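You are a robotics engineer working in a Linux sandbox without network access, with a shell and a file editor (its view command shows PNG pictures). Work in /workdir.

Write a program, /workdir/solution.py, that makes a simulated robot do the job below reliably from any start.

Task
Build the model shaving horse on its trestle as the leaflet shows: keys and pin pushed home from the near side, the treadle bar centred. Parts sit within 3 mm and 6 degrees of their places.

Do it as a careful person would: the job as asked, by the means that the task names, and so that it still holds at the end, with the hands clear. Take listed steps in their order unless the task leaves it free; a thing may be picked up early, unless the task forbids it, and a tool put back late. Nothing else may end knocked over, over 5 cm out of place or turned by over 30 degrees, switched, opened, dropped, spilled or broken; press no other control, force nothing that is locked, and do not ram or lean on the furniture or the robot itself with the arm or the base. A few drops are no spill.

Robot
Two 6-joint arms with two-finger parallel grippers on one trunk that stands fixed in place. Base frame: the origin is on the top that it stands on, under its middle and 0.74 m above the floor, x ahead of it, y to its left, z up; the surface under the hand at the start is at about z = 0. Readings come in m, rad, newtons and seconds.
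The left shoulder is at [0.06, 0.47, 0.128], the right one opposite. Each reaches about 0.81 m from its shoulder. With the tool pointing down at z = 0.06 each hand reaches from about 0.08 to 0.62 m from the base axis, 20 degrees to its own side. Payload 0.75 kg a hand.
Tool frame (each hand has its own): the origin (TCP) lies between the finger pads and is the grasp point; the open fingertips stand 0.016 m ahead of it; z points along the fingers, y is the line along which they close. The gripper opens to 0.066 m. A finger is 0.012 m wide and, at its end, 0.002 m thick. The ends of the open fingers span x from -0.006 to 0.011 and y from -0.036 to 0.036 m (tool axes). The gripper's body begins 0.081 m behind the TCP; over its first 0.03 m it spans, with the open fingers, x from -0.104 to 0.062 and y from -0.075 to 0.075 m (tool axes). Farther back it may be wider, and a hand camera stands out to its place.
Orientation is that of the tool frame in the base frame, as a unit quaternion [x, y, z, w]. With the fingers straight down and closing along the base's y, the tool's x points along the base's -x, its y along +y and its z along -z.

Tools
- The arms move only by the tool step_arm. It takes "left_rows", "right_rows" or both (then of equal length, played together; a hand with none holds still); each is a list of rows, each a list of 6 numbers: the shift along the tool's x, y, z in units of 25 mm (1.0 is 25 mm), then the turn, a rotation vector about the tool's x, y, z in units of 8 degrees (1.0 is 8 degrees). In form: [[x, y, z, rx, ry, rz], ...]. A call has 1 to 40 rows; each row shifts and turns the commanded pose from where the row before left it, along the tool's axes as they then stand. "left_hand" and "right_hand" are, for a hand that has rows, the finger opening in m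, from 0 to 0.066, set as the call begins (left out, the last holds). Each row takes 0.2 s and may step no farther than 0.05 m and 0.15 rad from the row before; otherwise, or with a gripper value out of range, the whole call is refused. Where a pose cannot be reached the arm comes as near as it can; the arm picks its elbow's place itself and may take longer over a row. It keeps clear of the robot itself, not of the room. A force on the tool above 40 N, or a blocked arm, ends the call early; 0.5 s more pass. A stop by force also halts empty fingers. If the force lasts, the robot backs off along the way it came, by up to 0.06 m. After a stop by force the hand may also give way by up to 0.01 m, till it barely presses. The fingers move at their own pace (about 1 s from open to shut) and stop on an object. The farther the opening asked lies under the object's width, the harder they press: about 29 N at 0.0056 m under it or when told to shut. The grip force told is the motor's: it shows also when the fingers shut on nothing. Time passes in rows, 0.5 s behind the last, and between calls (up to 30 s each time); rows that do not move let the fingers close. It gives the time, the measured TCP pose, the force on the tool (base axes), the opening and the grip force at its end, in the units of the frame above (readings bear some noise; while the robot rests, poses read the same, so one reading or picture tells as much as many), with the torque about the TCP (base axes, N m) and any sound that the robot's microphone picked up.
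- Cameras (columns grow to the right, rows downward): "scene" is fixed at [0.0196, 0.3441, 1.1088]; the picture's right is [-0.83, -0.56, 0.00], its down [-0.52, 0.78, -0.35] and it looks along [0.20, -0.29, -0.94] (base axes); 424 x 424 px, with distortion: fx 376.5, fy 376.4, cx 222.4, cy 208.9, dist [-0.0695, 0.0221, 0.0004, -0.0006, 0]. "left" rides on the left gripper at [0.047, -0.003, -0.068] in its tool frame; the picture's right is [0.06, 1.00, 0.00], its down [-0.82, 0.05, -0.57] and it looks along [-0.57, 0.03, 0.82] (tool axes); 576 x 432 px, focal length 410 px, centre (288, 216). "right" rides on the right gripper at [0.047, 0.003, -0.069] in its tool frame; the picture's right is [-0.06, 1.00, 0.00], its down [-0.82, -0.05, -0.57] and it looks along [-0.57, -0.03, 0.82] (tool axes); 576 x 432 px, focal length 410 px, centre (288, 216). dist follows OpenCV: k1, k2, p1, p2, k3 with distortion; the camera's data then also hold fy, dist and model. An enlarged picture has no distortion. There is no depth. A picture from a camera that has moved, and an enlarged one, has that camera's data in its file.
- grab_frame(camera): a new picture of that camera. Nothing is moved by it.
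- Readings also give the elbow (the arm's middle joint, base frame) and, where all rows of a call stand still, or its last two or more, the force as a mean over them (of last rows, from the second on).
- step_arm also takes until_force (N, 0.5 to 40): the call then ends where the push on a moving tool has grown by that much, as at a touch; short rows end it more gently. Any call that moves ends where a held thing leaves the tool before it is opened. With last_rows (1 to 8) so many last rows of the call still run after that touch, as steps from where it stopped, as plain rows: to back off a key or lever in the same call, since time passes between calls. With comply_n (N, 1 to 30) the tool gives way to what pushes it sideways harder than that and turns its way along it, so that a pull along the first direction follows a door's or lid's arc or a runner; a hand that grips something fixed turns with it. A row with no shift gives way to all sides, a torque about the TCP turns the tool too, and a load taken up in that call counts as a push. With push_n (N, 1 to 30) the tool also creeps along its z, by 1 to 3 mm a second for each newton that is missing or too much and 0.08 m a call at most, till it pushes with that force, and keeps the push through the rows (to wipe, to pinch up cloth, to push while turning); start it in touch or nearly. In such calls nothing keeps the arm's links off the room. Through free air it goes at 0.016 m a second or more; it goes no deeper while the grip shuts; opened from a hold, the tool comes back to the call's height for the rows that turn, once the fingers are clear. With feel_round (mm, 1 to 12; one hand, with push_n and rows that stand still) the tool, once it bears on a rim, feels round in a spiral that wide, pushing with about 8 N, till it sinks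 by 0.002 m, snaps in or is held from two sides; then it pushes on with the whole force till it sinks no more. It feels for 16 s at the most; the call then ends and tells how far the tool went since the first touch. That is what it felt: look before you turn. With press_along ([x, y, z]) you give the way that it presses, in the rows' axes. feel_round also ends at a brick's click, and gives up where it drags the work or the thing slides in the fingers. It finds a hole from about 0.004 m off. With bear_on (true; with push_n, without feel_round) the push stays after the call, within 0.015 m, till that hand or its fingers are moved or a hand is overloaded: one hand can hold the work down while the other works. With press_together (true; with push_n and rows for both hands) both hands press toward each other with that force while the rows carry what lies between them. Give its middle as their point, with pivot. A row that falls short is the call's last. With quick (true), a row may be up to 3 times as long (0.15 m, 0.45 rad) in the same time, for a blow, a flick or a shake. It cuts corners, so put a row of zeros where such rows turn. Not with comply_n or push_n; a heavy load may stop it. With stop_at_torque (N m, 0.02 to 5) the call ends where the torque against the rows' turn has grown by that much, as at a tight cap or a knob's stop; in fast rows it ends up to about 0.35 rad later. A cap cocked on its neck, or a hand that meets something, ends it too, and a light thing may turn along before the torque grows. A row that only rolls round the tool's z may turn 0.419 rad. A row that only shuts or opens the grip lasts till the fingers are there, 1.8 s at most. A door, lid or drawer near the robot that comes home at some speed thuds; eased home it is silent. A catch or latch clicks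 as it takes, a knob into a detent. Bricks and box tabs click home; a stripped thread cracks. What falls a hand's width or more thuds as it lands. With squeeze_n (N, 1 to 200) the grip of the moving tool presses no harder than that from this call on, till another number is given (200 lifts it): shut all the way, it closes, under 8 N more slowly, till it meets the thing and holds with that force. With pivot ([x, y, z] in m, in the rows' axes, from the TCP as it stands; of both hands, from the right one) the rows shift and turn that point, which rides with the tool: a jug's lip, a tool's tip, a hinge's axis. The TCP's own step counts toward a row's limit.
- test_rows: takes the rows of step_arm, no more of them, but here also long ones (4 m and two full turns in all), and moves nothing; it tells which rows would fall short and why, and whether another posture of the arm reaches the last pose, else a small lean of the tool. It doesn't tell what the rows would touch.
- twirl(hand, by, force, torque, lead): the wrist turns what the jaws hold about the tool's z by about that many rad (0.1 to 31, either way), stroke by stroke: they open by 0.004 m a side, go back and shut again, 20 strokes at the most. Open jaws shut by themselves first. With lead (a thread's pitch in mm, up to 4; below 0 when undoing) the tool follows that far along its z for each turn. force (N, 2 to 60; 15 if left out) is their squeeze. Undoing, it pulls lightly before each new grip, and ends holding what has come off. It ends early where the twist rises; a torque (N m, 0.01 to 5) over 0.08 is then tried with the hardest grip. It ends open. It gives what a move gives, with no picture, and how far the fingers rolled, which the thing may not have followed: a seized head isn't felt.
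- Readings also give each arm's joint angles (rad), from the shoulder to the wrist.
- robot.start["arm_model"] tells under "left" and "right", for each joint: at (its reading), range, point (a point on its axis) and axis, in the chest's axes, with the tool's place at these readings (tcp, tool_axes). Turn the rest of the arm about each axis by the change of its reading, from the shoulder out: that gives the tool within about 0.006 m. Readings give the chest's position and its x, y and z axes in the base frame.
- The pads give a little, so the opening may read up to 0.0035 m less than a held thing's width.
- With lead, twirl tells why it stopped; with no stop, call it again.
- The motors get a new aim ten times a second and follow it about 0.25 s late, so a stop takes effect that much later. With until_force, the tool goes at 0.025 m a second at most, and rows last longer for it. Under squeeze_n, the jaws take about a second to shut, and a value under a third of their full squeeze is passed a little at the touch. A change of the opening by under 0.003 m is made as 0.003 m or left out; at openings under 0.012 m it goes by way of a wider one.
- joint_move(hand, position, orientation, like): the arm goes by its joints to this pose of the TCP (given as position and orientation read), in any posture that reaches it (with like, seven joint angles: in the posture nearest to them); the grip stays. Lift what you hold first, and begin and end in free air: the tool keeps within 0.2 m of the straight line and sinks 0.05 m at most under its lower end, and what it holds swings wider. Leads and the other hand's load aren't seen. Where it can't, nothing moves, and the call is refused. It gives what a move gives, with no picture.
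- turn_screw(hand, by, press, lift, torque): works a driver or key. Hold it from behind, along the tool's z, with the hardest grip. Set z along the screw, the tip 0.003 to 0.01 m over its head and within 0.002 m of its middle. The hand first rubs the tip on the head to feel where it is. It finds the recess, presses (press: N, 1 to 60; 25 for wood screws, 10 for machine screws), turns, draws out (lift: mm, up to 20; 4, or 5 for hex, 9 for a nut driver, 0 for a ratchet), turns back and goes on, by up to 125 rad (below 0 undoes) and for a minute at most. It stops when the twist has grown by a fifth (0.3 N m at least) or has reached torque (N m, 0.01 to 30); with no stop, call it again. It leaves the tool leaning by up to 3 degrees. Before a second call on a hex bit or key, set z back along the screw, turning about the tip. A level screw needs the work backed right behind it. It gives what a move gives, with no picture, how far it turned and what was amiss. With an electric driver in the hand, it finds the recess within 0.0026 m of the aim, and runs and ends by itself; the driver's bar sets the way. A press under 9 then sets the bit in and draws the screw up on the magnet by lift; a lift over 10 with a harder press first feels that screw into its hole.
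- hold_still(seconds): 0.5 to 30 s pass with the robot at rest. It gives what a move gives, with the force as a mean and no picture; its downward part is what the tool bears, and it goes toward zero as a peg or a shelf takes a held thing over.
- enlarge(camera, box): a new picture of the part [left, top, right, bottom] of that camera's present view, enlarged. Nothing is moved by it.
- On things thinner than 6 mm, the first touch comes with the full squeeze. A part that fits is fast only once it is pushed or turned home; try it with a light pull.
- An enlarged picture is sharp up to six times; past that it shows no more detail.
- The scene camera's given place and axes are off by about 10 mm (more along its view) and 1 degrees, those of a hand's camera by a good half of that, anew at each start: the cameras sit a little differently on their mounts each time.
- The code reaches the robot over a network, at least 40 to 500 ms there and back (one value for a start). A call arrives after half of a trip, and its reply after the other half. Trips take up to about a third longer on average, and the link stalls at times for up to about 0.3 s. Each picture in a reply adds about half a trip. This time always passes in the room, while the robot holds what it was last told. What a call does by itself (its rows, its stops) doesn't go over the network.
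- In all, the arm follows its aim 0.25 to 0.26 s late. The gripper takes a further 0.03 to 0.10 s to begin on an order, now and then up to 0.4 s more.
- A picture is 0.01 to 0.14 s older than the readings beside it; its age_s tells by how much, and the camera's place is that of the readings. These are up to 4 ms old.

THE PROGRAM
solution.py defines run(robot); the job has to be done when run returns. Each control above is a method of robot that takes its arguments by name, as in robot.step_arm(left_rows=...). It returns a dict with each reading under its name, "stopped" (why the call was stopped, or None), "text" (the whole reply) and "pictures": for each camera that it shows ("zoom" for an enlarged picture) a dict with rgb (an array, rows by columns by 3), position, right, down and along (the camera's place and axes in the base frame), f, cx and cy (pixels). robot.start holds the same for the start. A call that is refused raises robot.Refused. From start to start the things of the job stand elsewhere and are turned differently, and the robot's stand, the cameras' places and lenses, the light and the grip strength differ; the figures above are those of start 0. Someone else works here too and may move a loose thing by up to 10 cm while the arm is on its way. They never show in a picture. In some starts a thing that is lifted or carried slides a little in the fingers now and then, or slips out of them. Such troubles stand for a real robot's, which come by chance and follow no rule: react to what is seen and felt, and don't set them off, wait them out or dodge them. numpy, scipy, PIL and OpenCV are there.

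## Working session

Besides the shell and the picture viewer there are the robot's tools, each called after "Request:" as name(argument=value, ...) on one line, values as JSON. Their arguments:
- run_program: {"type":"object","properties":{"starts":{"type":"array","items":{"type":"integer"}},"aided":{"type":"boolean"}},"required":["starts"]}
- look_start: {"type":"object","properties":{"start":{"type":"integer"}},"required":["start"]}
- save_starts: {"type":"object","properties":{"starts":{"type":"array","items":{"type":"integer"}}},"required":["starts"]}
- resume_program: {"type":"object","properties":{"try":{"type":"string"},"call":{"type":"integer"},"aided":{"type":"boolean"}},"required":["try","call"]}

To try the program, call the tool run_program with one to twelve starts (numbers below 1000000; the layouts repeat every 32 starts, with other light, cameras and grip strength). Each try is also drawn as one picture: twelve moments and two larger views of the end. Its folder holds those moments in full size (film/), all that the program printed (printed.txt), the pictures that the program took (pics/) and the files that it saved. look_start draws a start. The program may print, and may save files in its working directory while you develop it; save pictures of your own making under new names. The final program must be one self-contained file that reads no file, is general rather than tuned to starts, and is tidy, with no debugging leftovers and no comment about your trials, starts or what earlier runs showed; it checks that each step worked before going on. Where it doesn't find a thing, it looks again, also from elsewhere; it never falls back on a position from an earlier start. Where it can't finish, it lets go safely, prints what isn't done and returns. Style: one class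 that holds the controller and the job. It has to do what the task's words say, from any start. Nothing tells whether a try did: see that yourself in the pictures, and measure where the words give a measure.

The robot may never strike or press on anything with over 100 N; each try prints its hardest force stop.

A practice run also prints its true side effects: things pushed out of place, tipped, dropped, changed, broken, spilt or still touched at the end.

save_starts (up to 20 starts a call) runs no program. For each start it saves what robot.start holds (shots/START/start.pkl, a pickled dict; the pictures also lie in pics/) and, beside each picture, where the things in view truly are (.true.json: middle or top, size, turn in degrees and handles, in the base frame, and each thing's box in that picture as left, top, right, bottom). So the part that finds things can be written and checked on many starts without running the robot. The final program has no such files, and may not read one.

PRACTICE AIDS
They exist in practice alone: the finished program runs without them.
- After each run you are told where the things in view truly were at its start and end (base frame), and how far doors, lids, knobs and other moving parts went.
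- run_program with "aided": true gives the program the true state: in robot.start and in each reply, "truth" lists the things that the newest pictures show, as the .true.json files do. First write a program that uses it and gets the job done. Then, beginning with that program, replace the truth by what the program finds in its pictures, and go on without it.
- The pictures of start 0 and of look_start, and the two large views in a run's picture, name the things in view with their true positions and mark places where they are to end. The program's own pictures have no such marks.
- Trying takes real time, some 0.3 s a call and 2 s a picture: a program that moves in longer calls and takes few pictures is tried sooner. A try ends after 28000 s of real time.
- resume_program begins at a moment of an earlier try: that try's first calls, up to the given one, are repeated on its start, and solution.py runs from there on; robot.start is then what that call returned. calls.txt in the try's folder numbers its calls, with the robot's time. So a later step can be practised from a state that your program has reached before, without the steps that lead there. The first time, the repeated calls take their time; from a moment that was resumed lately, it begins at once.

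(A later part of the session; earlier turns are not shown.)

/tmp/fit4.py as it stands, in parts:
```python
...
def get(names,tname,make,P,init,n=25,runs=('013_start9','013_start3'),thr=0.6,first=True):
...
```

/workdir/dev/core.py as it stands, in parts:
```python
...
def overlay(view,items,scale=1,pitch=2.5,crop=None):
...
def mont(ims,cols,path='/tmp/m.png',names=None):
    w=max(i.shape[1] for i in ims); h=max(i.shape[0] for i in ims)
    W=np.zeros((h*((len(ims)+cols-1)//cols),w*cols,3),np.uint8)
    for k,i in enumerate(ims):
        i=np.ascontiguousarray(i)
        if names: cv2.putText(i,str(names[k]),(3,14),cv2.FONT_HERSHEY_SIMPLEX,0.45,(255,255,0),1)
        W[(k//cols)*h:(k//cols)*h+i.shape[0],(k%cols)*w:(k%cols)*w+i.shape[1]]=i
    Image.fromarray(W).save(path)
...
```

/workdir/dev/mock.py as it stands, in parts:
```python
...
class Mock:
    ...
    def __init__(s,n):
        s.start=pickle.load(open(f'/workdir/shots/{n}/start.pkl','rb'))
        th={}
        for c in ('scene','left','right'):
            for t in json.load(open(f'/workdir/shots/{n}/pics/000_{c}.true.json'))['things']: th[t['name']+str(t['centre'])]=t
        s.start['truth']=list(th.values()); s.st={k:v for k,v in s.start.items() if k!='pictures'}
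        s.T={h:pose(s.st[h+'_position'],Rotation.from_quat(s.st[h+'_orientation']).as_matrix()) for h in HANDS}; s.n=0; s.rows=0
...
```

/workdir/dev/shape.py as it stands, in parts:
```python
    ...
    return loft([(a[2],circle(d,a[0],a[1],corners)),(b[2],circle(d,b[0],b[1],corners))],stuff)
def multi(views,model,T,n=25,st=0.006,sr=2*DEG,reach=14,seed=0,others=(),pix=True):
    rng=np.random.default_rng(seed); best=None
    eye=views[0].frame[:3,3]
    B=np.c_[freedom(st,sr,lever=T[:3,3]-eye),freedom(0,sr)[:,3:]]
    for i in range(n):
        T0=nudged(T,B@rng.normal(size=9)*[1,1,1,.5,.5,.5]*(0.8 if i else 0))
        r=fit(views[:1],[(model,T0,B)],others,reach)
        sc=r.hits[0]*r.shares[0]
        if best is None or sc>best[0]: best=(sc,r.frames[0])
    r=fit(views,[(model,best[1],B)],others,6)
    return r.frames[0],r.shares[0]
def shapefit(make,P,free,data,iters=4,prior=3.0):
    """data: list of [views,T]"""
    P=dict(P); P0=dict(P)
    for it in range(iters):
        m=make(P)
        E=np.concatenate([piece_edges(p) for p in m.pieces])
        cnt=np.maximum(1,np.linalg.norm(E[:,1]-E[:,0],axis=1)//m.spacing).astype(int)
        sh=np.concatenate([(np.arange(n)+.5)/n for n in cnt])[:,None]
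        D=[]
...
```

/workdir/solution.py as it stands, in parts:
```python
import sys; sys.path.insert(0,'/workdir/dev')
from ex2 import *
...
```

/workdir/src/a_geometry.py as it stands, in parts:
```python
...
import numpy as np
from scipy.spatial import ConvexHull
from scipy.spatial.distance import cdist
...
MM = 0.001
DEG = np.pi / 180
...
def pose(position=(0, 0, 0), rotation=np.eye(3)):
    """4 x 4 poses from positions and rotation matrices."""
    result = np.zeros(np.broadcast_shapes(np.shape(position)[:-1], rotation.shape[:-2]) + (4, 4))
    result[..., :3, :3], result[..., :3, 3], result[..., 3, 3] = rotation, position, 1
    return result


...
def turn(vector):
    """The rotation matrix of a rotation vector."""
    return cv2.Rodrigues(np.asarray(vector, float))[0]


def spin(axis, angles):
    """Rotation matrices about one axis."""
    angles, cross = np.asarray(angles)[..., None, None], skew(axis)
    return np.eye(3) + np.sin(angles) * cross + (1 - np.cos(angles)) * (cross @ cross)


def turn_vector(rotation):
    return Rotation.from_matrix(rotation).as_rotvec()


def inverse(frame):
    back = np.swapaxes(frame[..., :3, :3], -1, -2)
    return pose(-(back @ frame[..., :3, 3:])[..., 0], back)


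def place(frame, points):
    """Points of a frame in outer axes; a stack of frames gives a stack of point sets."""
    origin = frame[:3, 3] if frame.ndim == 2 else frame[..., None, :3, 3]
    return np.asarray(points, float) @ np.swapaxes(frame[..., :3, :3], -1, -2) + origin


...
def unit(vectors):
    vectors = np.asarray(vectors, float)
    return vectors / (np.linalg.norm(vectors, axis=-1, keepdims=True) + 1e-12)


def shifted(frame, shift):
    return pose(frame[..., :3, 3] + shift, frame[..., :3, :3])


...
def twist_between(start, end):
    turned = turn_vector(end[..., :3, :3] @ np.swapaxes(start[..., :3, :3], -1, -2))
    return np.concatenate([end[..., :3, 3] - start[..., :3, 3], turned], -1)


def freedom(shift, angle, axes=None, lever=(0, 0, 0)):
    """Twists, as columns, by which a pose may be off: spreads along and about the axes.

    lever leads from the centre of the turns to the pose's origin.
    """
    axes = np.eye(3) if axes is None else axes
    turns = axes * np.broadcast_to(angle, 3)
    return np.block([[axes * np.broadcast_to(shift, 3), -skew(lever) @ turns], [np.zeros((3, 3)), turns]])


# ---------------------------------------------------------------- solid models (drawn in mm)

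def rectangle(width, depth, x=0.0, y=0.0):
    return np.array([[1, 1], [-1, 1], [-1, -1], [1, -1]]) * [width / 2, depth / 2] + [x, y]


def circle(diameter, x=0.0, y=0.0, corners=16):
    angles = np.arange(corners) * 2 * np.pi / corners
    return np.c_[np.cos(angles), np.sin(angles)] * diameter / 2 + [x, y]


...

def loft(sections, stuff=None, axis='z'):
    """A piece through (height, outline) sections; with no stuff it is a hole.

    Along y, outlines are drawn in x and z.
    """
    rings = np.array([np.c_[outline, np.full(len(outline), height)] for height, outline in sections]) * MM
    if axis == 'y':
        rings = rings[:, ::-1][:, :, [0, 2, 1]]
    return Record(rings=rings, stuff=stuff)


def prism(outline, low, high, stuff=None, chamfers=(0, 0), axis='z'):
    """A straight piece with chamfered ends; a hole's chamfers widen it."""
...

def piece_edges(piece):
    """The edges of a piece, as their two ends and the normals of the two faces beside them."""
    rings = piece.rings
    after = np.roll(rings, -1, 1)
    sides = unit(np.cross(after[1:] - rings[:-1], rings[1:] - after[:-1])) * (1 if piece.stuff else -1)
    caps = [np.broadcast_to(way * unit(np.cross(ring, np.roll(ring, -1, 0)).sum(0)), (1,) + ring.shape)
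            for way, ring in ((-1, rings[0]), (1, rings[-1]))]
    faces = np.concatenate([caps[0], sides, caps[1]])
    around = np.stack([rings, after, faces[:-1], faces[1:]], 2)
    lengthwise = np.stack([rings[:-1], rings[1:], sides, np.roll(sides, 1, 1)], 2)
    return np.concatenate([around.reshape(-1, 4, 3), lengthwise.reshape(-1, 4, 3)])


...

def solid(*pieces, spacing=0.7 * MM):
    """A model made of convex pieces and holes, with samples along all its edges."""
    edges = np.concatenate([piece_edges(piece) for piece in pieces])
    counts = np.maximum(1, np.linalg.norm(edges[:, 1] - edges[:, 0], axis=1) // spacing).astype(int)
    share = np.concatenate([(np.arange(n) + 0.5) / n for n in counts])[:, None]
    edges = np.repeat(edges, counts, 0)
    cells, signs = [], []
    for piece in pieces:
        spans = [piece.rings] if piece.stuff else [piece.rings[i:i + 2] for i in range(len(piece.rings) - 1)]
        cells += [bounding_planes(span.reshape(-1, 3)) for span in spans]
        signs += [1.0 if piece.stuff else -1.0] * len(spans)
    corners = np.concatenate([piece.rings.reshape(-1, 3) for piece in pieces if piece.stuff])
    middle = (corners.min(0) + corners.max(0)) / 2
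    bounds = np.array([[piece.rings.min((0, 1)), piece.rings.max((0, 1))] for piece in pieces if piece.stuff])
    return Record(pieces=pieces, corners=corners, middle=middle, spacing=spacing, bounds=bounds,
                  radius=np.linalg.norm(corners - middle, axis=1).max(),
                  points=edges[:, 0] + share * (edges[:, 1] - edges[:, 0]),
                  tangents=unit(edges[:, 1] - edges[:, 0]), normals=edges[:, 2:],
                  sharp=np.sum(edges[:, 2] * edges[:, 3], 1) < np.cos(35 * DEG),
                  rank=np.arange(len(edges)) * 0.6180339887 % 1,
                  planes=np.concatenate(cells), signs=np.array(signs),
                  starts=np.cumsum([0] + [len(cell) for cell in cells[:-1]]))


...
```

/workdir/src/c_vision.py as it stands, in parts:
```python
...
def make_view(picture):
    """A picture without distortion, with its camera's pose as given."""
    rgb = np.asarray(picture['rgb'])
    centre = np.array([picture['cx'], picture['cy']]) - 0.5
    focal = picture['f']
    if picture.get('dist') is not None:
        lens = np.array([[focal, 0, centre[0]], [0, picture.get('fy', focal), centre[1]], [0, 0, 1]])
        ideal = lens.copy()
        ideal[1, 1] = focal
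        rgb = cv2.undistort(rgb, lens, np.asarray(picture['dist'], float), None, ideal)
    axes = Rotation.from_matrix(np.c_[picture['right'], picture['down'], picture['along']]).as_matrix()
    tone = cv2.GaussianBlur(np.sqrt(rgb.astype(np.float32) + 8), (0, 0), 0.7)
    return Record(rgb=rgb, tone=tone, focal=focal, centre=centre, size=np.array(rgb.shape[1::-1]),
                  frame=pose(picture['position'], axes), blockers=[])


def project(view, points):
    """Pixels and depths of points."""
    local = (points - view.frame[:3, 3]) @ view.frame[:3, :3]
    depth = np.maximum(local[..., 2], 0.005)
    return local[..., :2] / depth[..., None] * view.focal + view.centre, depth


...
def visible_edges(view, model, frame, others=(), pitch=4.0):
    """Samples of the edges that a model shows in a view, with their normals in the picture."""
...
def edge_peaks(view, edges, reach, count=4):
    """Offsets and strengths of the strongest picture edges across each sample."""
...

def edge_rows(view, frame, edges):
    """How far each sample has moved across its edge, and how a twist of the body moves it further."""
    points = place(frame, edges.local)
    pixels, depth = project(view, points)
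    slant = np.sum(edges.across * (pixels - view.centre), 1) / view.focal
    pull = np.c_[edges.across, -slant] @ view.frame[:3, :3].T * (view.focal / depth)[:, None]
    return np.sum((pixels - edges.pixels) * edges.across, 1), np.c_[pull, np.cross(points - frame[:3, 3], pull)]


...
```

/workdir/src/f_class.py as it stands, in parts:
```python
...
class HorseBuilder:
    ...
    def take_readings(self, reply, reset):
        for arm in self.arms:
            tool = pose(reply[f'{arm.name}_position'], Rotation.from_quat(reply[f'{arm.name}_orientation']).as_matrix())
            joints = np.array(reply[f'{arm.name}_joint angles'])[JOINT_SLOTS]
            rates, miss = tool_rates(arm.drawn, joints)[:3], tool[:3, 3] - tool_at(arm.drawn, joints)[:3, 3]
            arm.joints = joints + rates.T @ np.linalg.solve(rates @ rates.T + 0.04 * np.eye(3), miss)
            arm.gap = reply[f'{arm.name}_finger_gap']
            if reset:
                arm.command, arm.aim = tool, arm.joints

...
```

View /tmp/m.png

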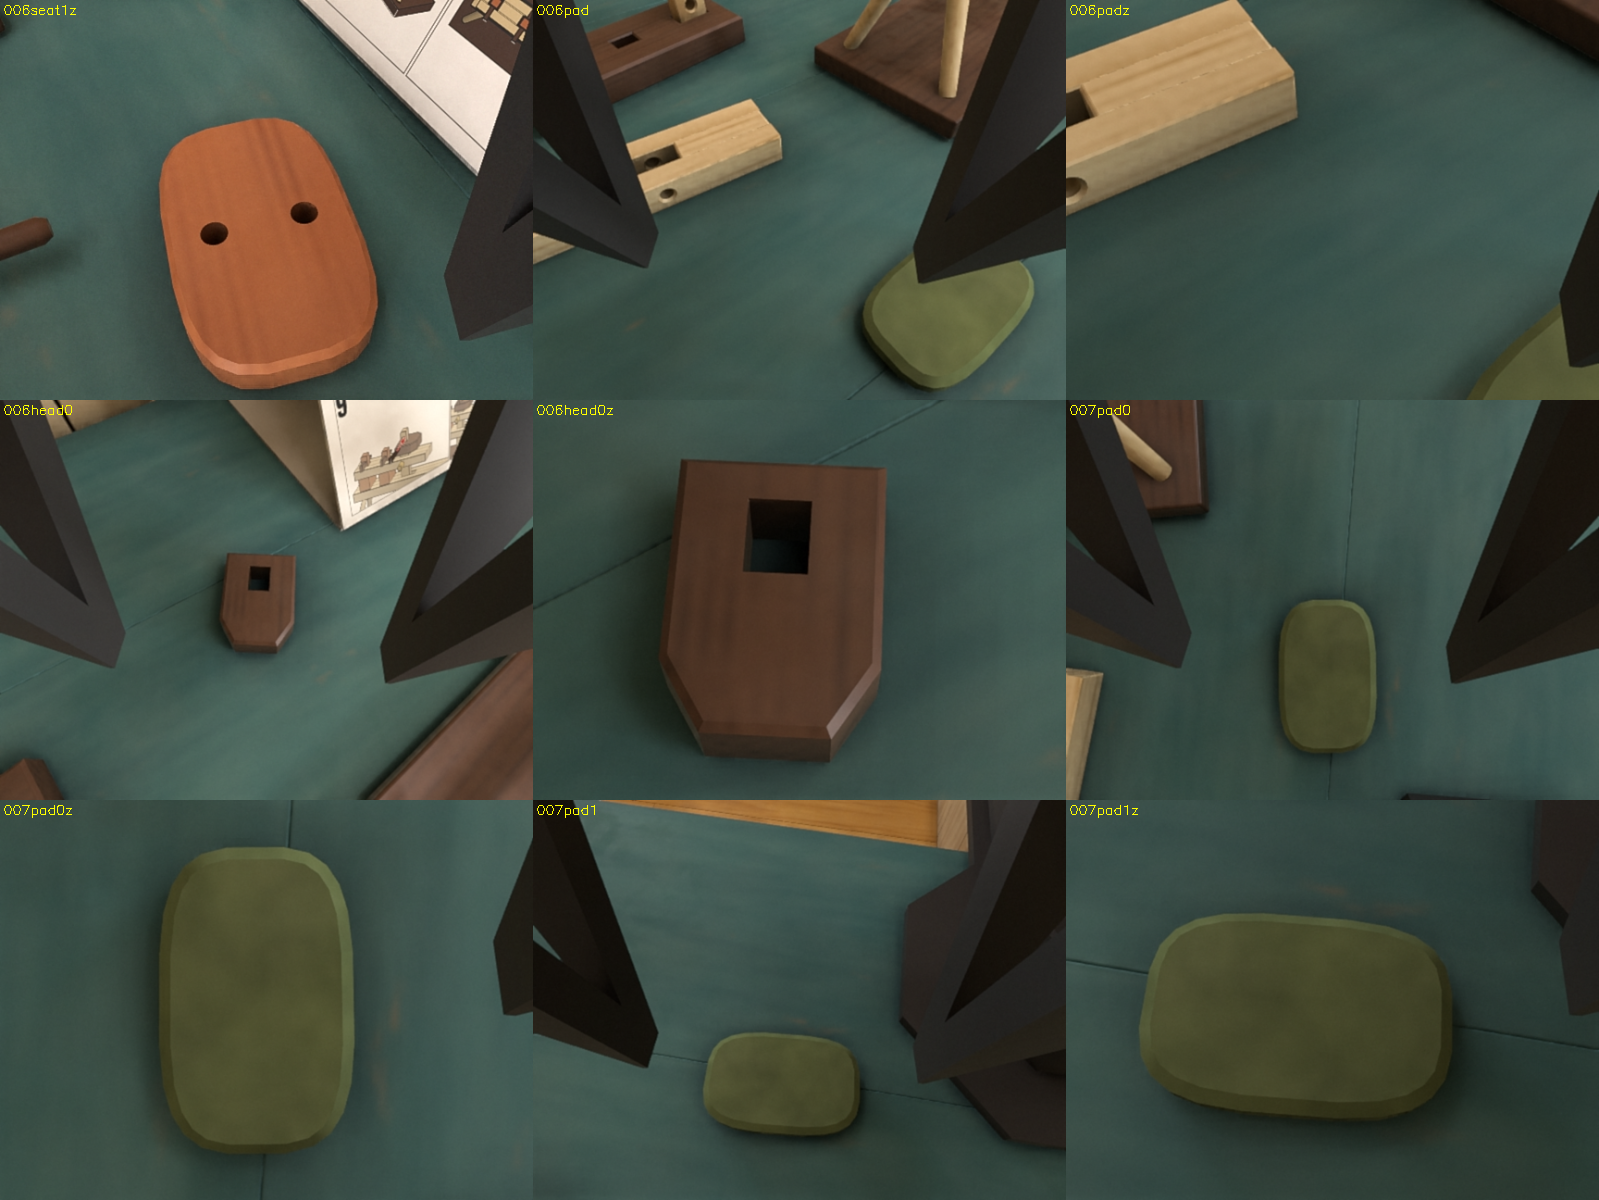

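```bash
cd /workdir && python3 - <<'E'
p='src/a_geometry.py'; s=open(p).read()
a=s.index('def freedom('); b=s.index('# ---------------------------------------------------------------- solid models')
s=s[:a]+'''def turned(axis, degrees):
    return pose(rotation=spin(axis, np.multiply(degrees, DEG)))


def at(x=0.0, y=0.0, z=0.0):
    """A shift given in mm."""
    return pose(np.array([x, y, z]) * MM)


'''+s[b:]
s=s.replace('''def loft(sections''','''def clipped(outline, by):
    """An outline with its corners cut off."""
    return np.stack([outline + by * unit(np.roll(outline, side, 0) - outline) for side in (1, -1)], 1).reshape(-1, 2)


def superellipse(width, depth, corners=24):
    rim = circle(2, corners=corners).round(9)
    return np.sign(rim) * np.abs(rim) ** 0.6 * [width / 2, depth / 2]


def loft(sections''')
s=s.replace('''def piece_edges(''','''def bore(outline, near, far, sink=0.0):
    """A hole along y, countersunk at its near end."""
    return prism(outline, near, far, None, (sink, 0), 'y')


def piece_edges(''')
open(p,'w').write(s)
p='src/c_vision.py'; s=open(p).read()
a=s.index('def edge_rows(')
s=s[:a]+'''def edge_shifts(view, frame, edges):
    """Where samples are, how far each has moved across its edge, and how a shift moves it further."""
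    points = place(frame, edges.local)
    pixels, depth = project(view, points)
    slant = np.sum(edges.across * (pixels - view.centre), 1) / view.focal
    pull = np.c_[edges.across, -slant] @ view.frame[:3, :3].T * (view.focal / depth)[:, None]
    return points, np.sum((pixels - edges.pixels) * edges.across, 1), pull


def freedom(centre, shift, angle, axes=np.eye(3)):
    """A way in which poses may be off: spreads of shifts along, and of turns about, axes through a centre."""
    return Record(centre=np.array(centre), basis=block_diag(axes * shift, axes * angle))


def body(model, frame, *freedoms):
    return Record(model=model, frame=frame, freedoms=freedoms)


def changed(record, **fields):
    return Record(**{**vars(record), **fields})


def fit(views, bodies, others=(), reach=10):
    """Move bodies and cameras, within their freedoms, till the bodies' edges lie on the pictures' edges.

    Gives the bodies' poses, the moved views, each freedom's covariance, and for each view and body
    how many edge samples are in sight and how many of them found an edge.
    """
    freedoms = list({id(each): each for item in [*views, *bodies] for each in item.freedoms}.values())
    slots = {id(each): slice(6 * k, 6 * k + 6) for k, each in enumerate(freedoms)}
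    amounts, spread = np.zeros(6 * len(freedoms)), reach / 2

    def moved(item):
        frame = item.frame
        for each in reversed(item.freedoms):
            twist = each.basis @ amounts[slots[id(each)]]
            frame = pose(each.centre + twist[:3], turn(twist[3:])) @ shifted(frame, -each.centre)
        return frame

    while True:
        last, pairs = spread < 1.0, []
        hits, totals = np.zeros((2, len(views), len(bodies)))
        solids = [(item.model, moved(item)) for item in bodies]
        for (v, view), k in itertools.product(enumerate(views), range(len(bodies))):
            view = changed(view, frame=moved(view))
            edges = visible_edges(view, *solids[k], [*others, *solids[:k], *solids[k + 1:]])
            if len(edges.local):
                pairs.append((v, k, edges) + edge_peaks(view, edges, int(2 * spread) + 2))
        for _ in range(5):
            information, push = np.eye(len(amounts)), -amounts
            cameras, frames = [changed(view, frame=moved(view)) for view in views], [moved(item) for item in bodies]
            for v, k, edges, offsets, strengths in pairs:
                points, shifts, pull = edge_shifts(cameras[v], frames[k], edges)
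                rows = np.zeros((len(points), len(amounts)))
                for sign, item in ((1, bodies[k]), (-1, views[v])):
                    for each in item.freedoms:
                        rows[:, slots[id(each)]] += sign * np.c_[pull, np.cross(points - each.centre, pull)] @ each.basis
                misses = offsets - shifts[:, None]
                likely = strengths * np.exp(-0.5 * (misses / spread) ** 2)
                likely *= edges.weight[:, None] / (likely.sum(1, keepdims=True) + 0.25) * 0.3 / spread ** 2
                information += rows.T @ (rows * likely.sum(1)[:, None])
                push = push + rows.T @ np.sum(likely * misses, 1)
                hits[v, k] = edges.weight @ np.max(strengths * np.exp(-0.5 * (misses / 1.2) ** 2), 1)
                totals[v, k] = edges.weight.sum()
            amounts = amounts + np.linalg.solve(information, push)
            spread = max(0.8, spread * 0.87)
        if last:
            covariance = np.linalg.inv(information)
            return Record(frames=[moved(item) for item in bodies], views=[changed(view, frame=moved(view)) for view in views],
                          covariances=[each.basis @ covariance[slots[id(each)], slots[id(each)]] @ each.basis.T
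                                       for each in freedoms],
                          hits=hits, totals=totals, shares=hits.sum(0) / np.maximum(totals.sum(0), 5))
'''
s=s.replace("frame=pose(picture['position'], axes), blockers=[])","frame=pose(picture['position'], axes), blockers=[], freedoms=())")
open(p,'w').write(s)
p='src/a_geometry.py'; s=open(p).read()
s=s.replace("from scipy.spatial import ConvexHull","from scipy.linalg import block_diag\nfrom scipy.optimize import least_squares\nfrom scipy.spatial import ConvexHull")
open(p,'w').write(s)
p='dev/shape.py'; s=open(p).read()
a=s.index('def multi('); b=s.index('def shapefit')
s=s[:a]+'''def multi(views,model,T,n=25,st=0.006,sr=2*DEG,reach=14,seed=0,others=(),pix=True):
    rng=np.random.default_rng(seed); best=None
    eye=views[0].frame[:3,3]
    for i in range(n):
        k=0.8 if i else 0
        T0=pose(eye+rng.normal(size=3)*st*k,turn(rng.normal(size=3)*sr*k))@shifted(T,-eye)
        r=fit(views[:1],[body(model,T0,freedom(eye,st,sr),freedom(place(T0,model.middle),0,sr))],others,reach)
        sc=r.hits[0,0]*r.shares[0]
        if best is None or sc>best[0]: best=(sc,r.frames[0])
    r=fit(views,[body(model,best[1],freedom(eye,st,sr),freedom(place(best[1],model.middle),0,sr))],others,6)
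    return r.frames[0],r.shares[0]
def edge_rows(v,T,e):
    p,s,pull=edge_shifts(v,T,e); return s,np.c_[pull,np.cross(p-T[:3,3],pull)]
'''+s[b:]
open(p,'w').write(s)
E
cat > /tmp/fit6.py <<'E'
import sys; sys.path.insert(0,'/tmp')
from fit4 import *
d=pickle.load(open('/tmp/bridge.pkl','rb'))
for x in d: x[0][0].freedoms=()
def bridge(P):
    return solid(prism(rectangle(220,44),0,20,'x',(P['cb'],P['ct'])),*[prism(rectangle(l,P['hw'],x),0,20,None,(0,P['lead'])) for x,l in((P['x1'],P['hl']),(P['x1']+60,P['hl']),(P['x3'],P['sl']))],
       bore(circle(P['pd'],P['px'],P['pz']),-22,-P['hw']/2,P['pc']),bore(circle(P['pd'],P['px'],P['pz']),P['hw']/2,22),spacing=0.5*MM)
P=dict(cb=0.8,ct=0.8,lead=0.3,hw=14.4,x1=-85,x3=35,hl=18.4,sl=31,pd=8.4,pc=1.4,px=35,pz=10)
P=shapefit(bridge,P,list(P),d[:8],iters=10,prior=1)
P0,dr=pickle.load(open('/tmp/riser.pkl','rb'))
for x in dr: x[0][0].freedoms=()
def riser(P):
    t=clipped(rectangle(18,14),P['tb'])
    return solid(prism(rectangle(18,14),0,P['z1'],'x'),prism(clipped(rectangle(30,42),P['vb']),P['z1'],P['z2'],'x',(P['c1'],P['c2'])),
      loft([(P['z2'],t),(88,t),(90,clipped(rectangle(14,14-2*P['ty']),P['tb']))],'x'),bore(rectangle(P['kw'],P['kh'],0,P['kz']),-7,7,P['kc']),spacing=0.4*MM)
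P2=dict(z1=16,z2=46,c1=.5,c2=.5,vb=.4,tb=.5,ty=.4,kw=8.6,kh=12,kz=71.3,kc=1)
P2=shapefit(riser,P2,list(P2),dr,iters=10,prior=1)
def head(P):
    o=np.array([(33,P['ny']),(P['nx'],24),(-33,24),(-33,-24),(P['nx'],-24),(33,-P['ny'])])
    return solid(prism(o,0,22,'x',(P['cb'],P['ct'])),prism(rectangle(P['hl'],P['hw'],P['hx']),0,22),spacing=0.4*MM)
Ph=dict(ny=14,nx=17,cb=.6,ct=2,hl=18.5,hw=14.4,hx=-13)
R=('006_start9','007_start9')
dh=get(['head'],'head',head,Ph,flat,runs=R); Ph=shapefit(head,Ph,list(Ph),dh,iters=8,prior=1)
def sup(w,d,e):
    rim=circle(2,corners=24).round(9); return np.sign(rim)*np.abs(rim)**e*[w/2,d/2]
def seat(P): return solid(prism(sup(58,92,P['e']/10),0,14,'x',(P['cb'],P['ct'])),*[prism(circle(P['d'],s*P['x']),0,14) for s in(-1,1)],spacing=0.4*MM)
Ps=dict(e=6,cb=.6,ct=2,d=8.4,x=14)
ds=get(['seat'],'board',seat,Ps,flat,runs=R); Ps=shapefit(seat,Ps,list(Ps),ds,iters=8,prior=1)
def pad(P): return solid(prism(sup(54,84,P['e']/10),0,15,'x',(P['cb'],P['ct'])),spacing=0.4*MM)
Pp=dict(e=6,cb=1,ct=3.3)
dp=get(['pad0','pad1'],'pad',pad,Pp,flat,runs=R); Pp=shapefit(pad,Pp,list(Pp),dp,iters=8,prior=1)
o=lambda x,m:cv2.resize(overlay(x[0][0],[(m,x[1])])[::-1,::-1],(533,400))
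mont([o(d[0],bridge(P)),o(d[6],bridge(P)),o(dr[3],riser(P2))]+[o(x,head(Ph)) for x in dh[-1:]]+[o(x,seat(Ps)) for x in ds[-1:]]+[o(x,pad(Pp)) for x in dp[-1:]],3)
E
timeout 550 python3 /tmp/fit6.py
```

```text
cb=1.02(0.04)  ct=0.00(0.01)  lead=-0.00(0.01)  hw=14.14(0.02)  x1=-84.73(0.13)  x3=34.78(0.13)  hl=18.28(0.04)  sl=30.18(0.05)  pd=8.47(0.07)  pc=1.45(0.05)  px=35.83(0.14)  pz=10.47(0.04)
z1=16.06(0.06)  z2=45.53(0.02)  c1=-0.17(0.05)  c2=0.00(0.02)  vb=0.06(0.02)  tb=-0.00(0.01)  ty=-0.14(0.03)  kw=8.67(0.04)  kh=12.01(0.06)  kz=71.50(0.03)  kc=0.99(0.03)
006_start9 head0 0.79; 006_start9 head0z 0.79; 
ny=13.96(0.04)  nx=16.97(0.07)  cb=2.27(0.16)  ct=2.01(0.02)  hl=19.19(0.09)  hw=14.39(0.06)  hx=-13.45(0.05)
006_start9 seat0 0.84; 006_start9 seat0z 0.83; 006_start9 seat1 0.83; 006_start9 seat1z 0.78; 
e=6.06(0.02)  cb=1.95(0.13)  ct=2.07(0.02)  d=8.32(0.06)  x=13.97(0.04)
007_start9 pad0 0.87; 007_start9 pad0z 0.77; 007_start9 pad1 0.81; 007_start9 pad1z 0.7; 
e=6.05(0.02)  cb=9.80(0.35)  ct=3.52(0.02)
```

View /tmp/m.png

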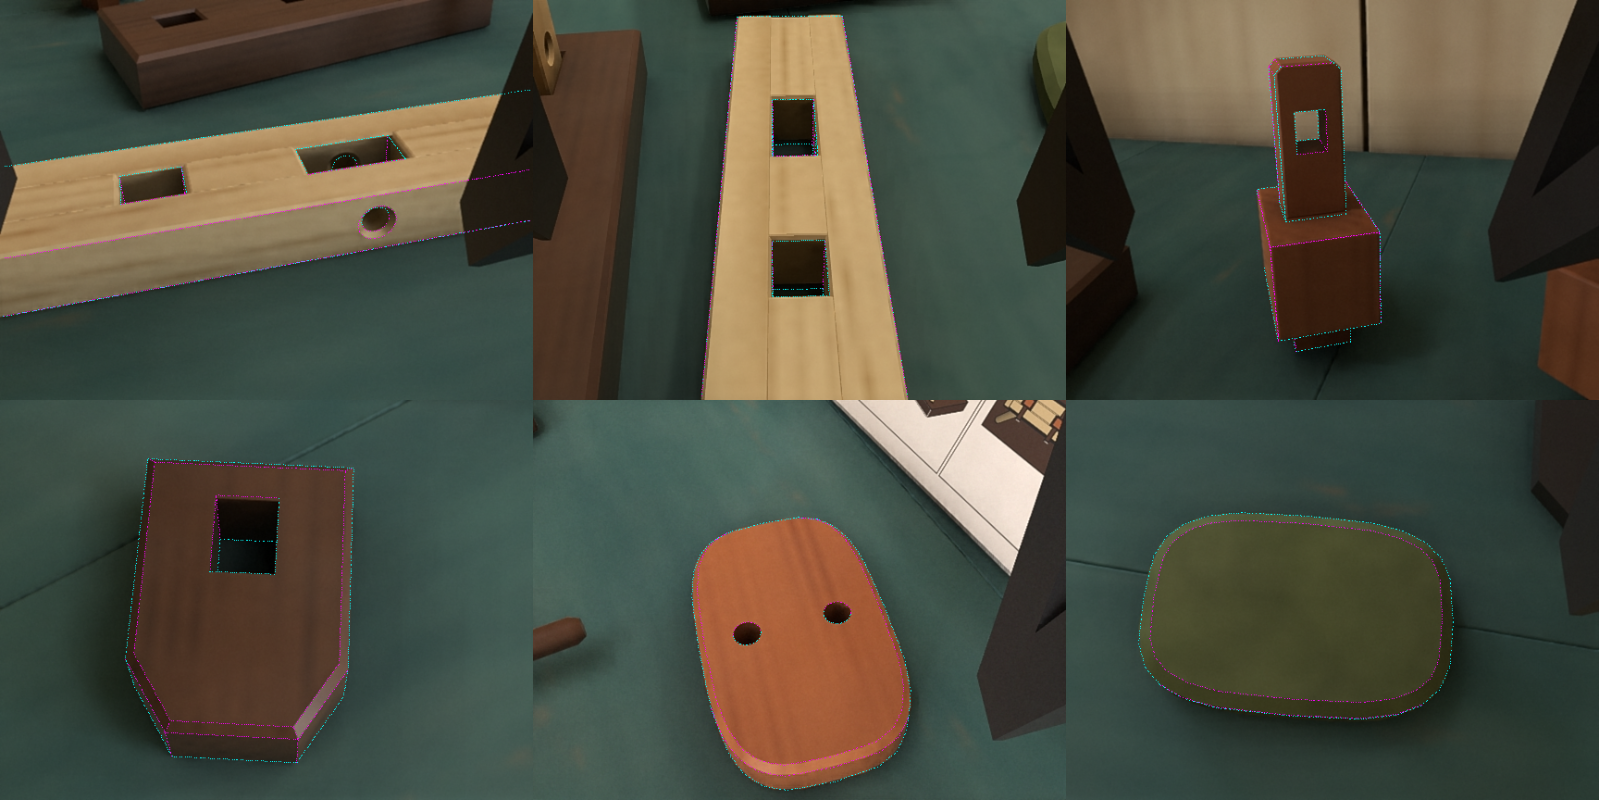

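```bash
cd /workdir && python3 - <<'E'
p='src/a_geometry.py'; s=open(p).read()
s=s.replace('''def solid(*pieces''','''def piece_bounds(piece):
    """Low and high corners of boxes that cover a piece; a slanting one gets several."""
    first, last = piece.rings[0], piece.rings[-1]
    count = 1 + int(np.abs(last - first)[:, :2].max(0).min(initial=np.inf, where=True) // 0.5)
    return count


def solid(*pieces''') if False else s
s=s.replace('''    bounds = np.array([[piece.rings.min((0, 1)), piece.rings.max((0, 1))] for piece in pieces if piece.stuff])
''','''    layers = [piece.rings for piece in pieces if piece.stuff] if steps == 1 else [
        np.linspace(*piece.rings, steps + 1)[k:k + 2] for piece in pieces for k in range(steps)]
    bounds = np.array([[rings.min((0, 1)), rings.max((0, 1))] for rings in layers])
''')
s=s.replace('''def solid(*pieces, spacing=0.7 * MM):
    """A model made of convex pieces and holes, with samples along all its edges."""''','''def solid(*pieces, spacing=0.6 * MM, steps=1):
    """A model made of convex pieces and holes, with samples along its edges and boxes that cover it in steps."""''')
open(p,'w').write(s)
E
cat > src/b_models.py <<'E'


# ---------------------------------------------------------------- the kit

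def fingers(gap):
    """Both fingers at an opening, in the tool frame, with the middle of their ends on its z."""
    half = gap / MM / 2
    return solid(*[loft([(-45, rectangle(40.6, 19.5, -0.9, side * (half + 12.8))),
                         (16, rectangle(10, 1.4, 0, side * (half + 0.7)))], 'dark') for side in (-1, 1)])


def tenon(low, high, key_height, stuff):
    """A tenon with a bevelled top and the hole for its key."""
    shaft = rectangle(17.9, 14)
    return (loft([(low, shaft), (high - 2, shaft), (high, rectangle(14.2, 14))], stuff),
            bore(rectangle(8.6, 12, 0, key_height), -7, 7, 0.9))


def kind(name, *pieces, lies=(), same=(), alike=(), grips=(), **options):
    """A kind of thing.

    lies: turns that lay it down in the ways it can rest; same: turns that leave it unchanged;
    alike: turns that nearly do; grips: point, closing axis, width and cost of each place to take it.
    """
    model = solid(*pieces, **options)
    rests = []
    for lying in lies or [np.eye(4)]:
        corners = place(lying, model.corners)
        rests.append(shifted(lying, -np.r_[place(lying, model.middle)[:2], corners[:, 2].min()]))
    return Record(name=name, model=model, stuff=pieces[0].stuff, rests=rests, same=np.array([np.eye(4), *same]),
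                  alike=[np.eye(4), *alike], grips=grips)


UPRIGHT, HALF_TURN = np.eye(4), turned(Z, 180)
ROLLS = turned(Y, np.arange(15, 360, 15))
ON_A_SIDE = [turned(Y, 90), turned(X, 90)]
KEY_SLOPE = turned(X, -5)

TRESTLE = kind(
    'trestle', prism(rectangle(410, 130), 0, 16, 'walnut', (0, 1.5)),
    *[loft([(16, circle(11.6, a * 185.1, b * 44.7)), (85, circle(14.4, a * 161.3, b * 17.5))], 'maple')
      for a in (-1, 1) for b in (-1, 1)],
    prism(rectangle(376, 48.2, -2.5), 85, 106, 'maple'),
    *[prism(rectangle(length, 14.5, x), 85, 106) for x, length in ((-155, 18.6), (-95, 18.6), (-27.7, 41.5))],
    *[prism(circle(7.8, x), 106, 128, 'walnut', (0, 1.4)) for x in (116, 144)], alike=[HALF_TURN], spacing=1.0 * MM)
LEAFLET = kind('leaflet', loft([(0, rectangle(420, 193)), (265, rectangle(420, 4, 0, 38))], 'paper'),
               spacing=2.0 * MM, steps=8)
BLOCK = kind('slotted block', prism(rectangle(180, 70), 0, 24, 'walnut', (0, 1.5)),
             *[prism(rectangle(length, 15.5, x), 8, 24) for x, length in ((-60, 19.5), (0, 19.5), (60, 27.5))],
             alike=[HALF_TURN], spacing=1.0 * MM)
PIN_REST = kind('pin rest', *[prism(rectangle(200, 8, 0, y), 0, 12, 'maple') for y in (-16, 16)],
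                *[prism(rectangle(8, 24, x), 0, 8, 'maple') for x in (-94, 94)], spacing=1.0 * MM)
RISER = kind(
    'riser', prism(rectangle(17.9, 14.1), 0, 16, 'cherry'), prism(rectangle(29.9, 41.9), 16, 45.6, 'cherry'),
    *tenon(45.6, 90, 71.4, 'cherry'), lies=[UPRIGHT, *ON_A_SIDE], alike=[HALF_TURN],
    grips=[((0, 0, 78), Y, 14, 0), ((0, 0, 78), X, 18, 0), ((0, 0, 35), X, 30, 0.1), ((0, 0, 35), Y, 42, 0.1)])
BRIDGE = kind(
    'bridge', prism(rectangle(219.4, 43.6), 0.5, 19.7, 'maple'),
    *[prism(rectangle(length, 14.4, x), 0.5, 19.7) for x, length in ((-85, 18.5), (-25, 18.5), (35, 31))],
    bore(circle(8.4, 35, 10), -21.8, -7.2, 1.4), bore(circle(8.4, 35, 10), 7.2, 21.8),
    lies=[UPRIGHT, turned(X, 90)], alike=[HALF_TURN],
    grips=[((0, 0, 10), Y, 44, 0), ((-20, 0, 10), Y, 44, 0.4), ((20, 0, 10), Y, 44, 0.4)])
LEVER = kind(
    'lever', loft([(0, rectangle(20, 14)), (3, rectangle(25.8, 14)), (148.8, rectangle(25.8, 14))], 'maple'),
    *tenon(148.8, 195, 176.3, 'maple'), bore(circle(8.4, 0, 127.5), -7, 7, 1.4), bore(circle(9.5, 0, 24), -7, 7, 1.2),
    lies=[at(z=0), *ON_A_SIDE], alike=[HALF_TURN], grips=[((0, 0, 172), Y, 14, 0), ((0, 0, 172), X, 18, 0.2)])
HEAD = kind(
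    'head', prism(np.array([(33, 14), (17, 24), (-33, 24), (-33, -24), (17, -24), (33, -14)]), 0, 22, 'walnut', (2, 2)),
    prism(rectangle(18.6, 14.4, -13.2), 0, 22), alike=[HALF_TURN], grips=[((-4, 0, 11), Y, 48, 0)])
SEAT = kind('seat', prism(superellipse(58, 92), 0, 14, 'cherry', (2, 2)),
            *[prism(circle(8.4, x), 0, 14) for x in (-14, 14)], same=[HALF_TURN], grips=[((0, 0, 7), X, 58, 0)])
PAD = kind('pad', prism(superellipse(54, 84), 0, 15, 'leather', (3.5, 3.5)),
           same=[HALF_TURN], grips=[((0, 0, 7.5), X, 54, 0)])
KEY = kind('key', loft([(-28, rectangle(7.9, 14.6)), (28, rectangle(7.9, 4.8))], 'walnut', 'y'),
           lies=[KEY_SLOPE, turned(Y, 90)], same=[turned(Y, 180)], alike=[HALF_TURN @ turned(X, 10)],
           grips=[((0, -20, 0), X, 8, 0), ((0, -12, 0), X, 8, 0.5)])
PIN = kind('pin', prism(circle(14), -36.5, -19.5, 'brass', (1.6, 0), 'y'),
           loft([(-19.5, circle(7.9)), (30.2, circle(7.9)), (36.5, circle(3.4))], 'brass', 'y'),
           same=ROLLS, grips=[((0, -29.5, 0), X, 14, 0)])
BAR = kind('treadle bar', prism(circle(8.9), -60, 60, 'walnut', (1.5, 1.5), 'y'),
           same=[*ROLLS, HALF_TURN, *(HALF_TURN @ ROLLS)], grips=[((0, y, 0), X, 9, 0) for y in (-51, 51)])
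E
cat > /tmp/a.py <<'E'
import sys; sys.path.insert(0,'/workdir/dev')
from core import *
np.set_printoptions(precision=2,suppress=True,linewidth=220)
ims=[];M={h:[] for h in HANDS};G={h:[] for h in HANDS}
for n in range(32):
    st=pickle.load(open(f'/workdir/shots/{n}/start.pkl','rb'))
    for h in HANDS:
        T=pose(st[h+'_position'],Rotation.from_quat(st[h+'_orientation']).as_matrix())@at(3.3)
        v=make_view(st['pictures'][h]); g=inverse(T)@v.frame
        G[h].append(np.r_[g[:3,3]*1000,turn_vector(g[:3,:3])/DEG,v.focal])
        v.frame=g; v.freedoms=(freedom(g[:3,3],0.005,0.7*DEG),)
        best=None
        for k in range(7):
            d=np.zeros(3)
            if k: d[(k-1)//2]=0.005*(-1)**k
            r=fit([changed(v,frame=shifted(g,d))],[body(fingers(st[h+'_finger_gap']),np.eye(4))],reach=30)
            if best is None or r.shares[0]>best.shares[0]: best=r
        M[h].append(np.r_[twist_between(g,best.views[0].frame)*[1000,1000,1000,57,57,57],best.shares[0]])
        if n<6: ims.append(cv2.resize(overlay(best.views[0],[(fingers(st[h+'_finger_gap']),np.eye(4))]),(400,300)))
for h in HANDS: print(h,'given',np.mean(G[h],0),np.std(G[h],0),'\n fit',np.mean(M[h],0),np.std(M[h],0),np.min(M[h],0)[-1])
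mont(ims,4)
E
timeout 500 python3 /tmp/a.py
```

```text
left given [ 43.48  -2.58 -69.32 -28.06 -26.43  83.63 410.3 ] [0.83 0.96 0.17 0.05 0.07 0.06 0.  ] 
 fit [ 1.23 -0.52  1.3   0.06 -0.07 -0.07  0.8 ] [3.13 2.88 4.55 0.54 0.45 0.62 0.11] 0.41140276740294823
right given [ 43.91   2.41 -68.31 -26.84 -28.56  90.22 410.3 ] [1.21 1.35 0.5  0.06 0.06 0.05 0.  ] 
 fit [-0.68 -0.14  1.26  0.05 -0.18  0.08  0.79] [4.11 3.17 6.15 0.43 0.36 0.69 0.13] 0.4385188856642999
```

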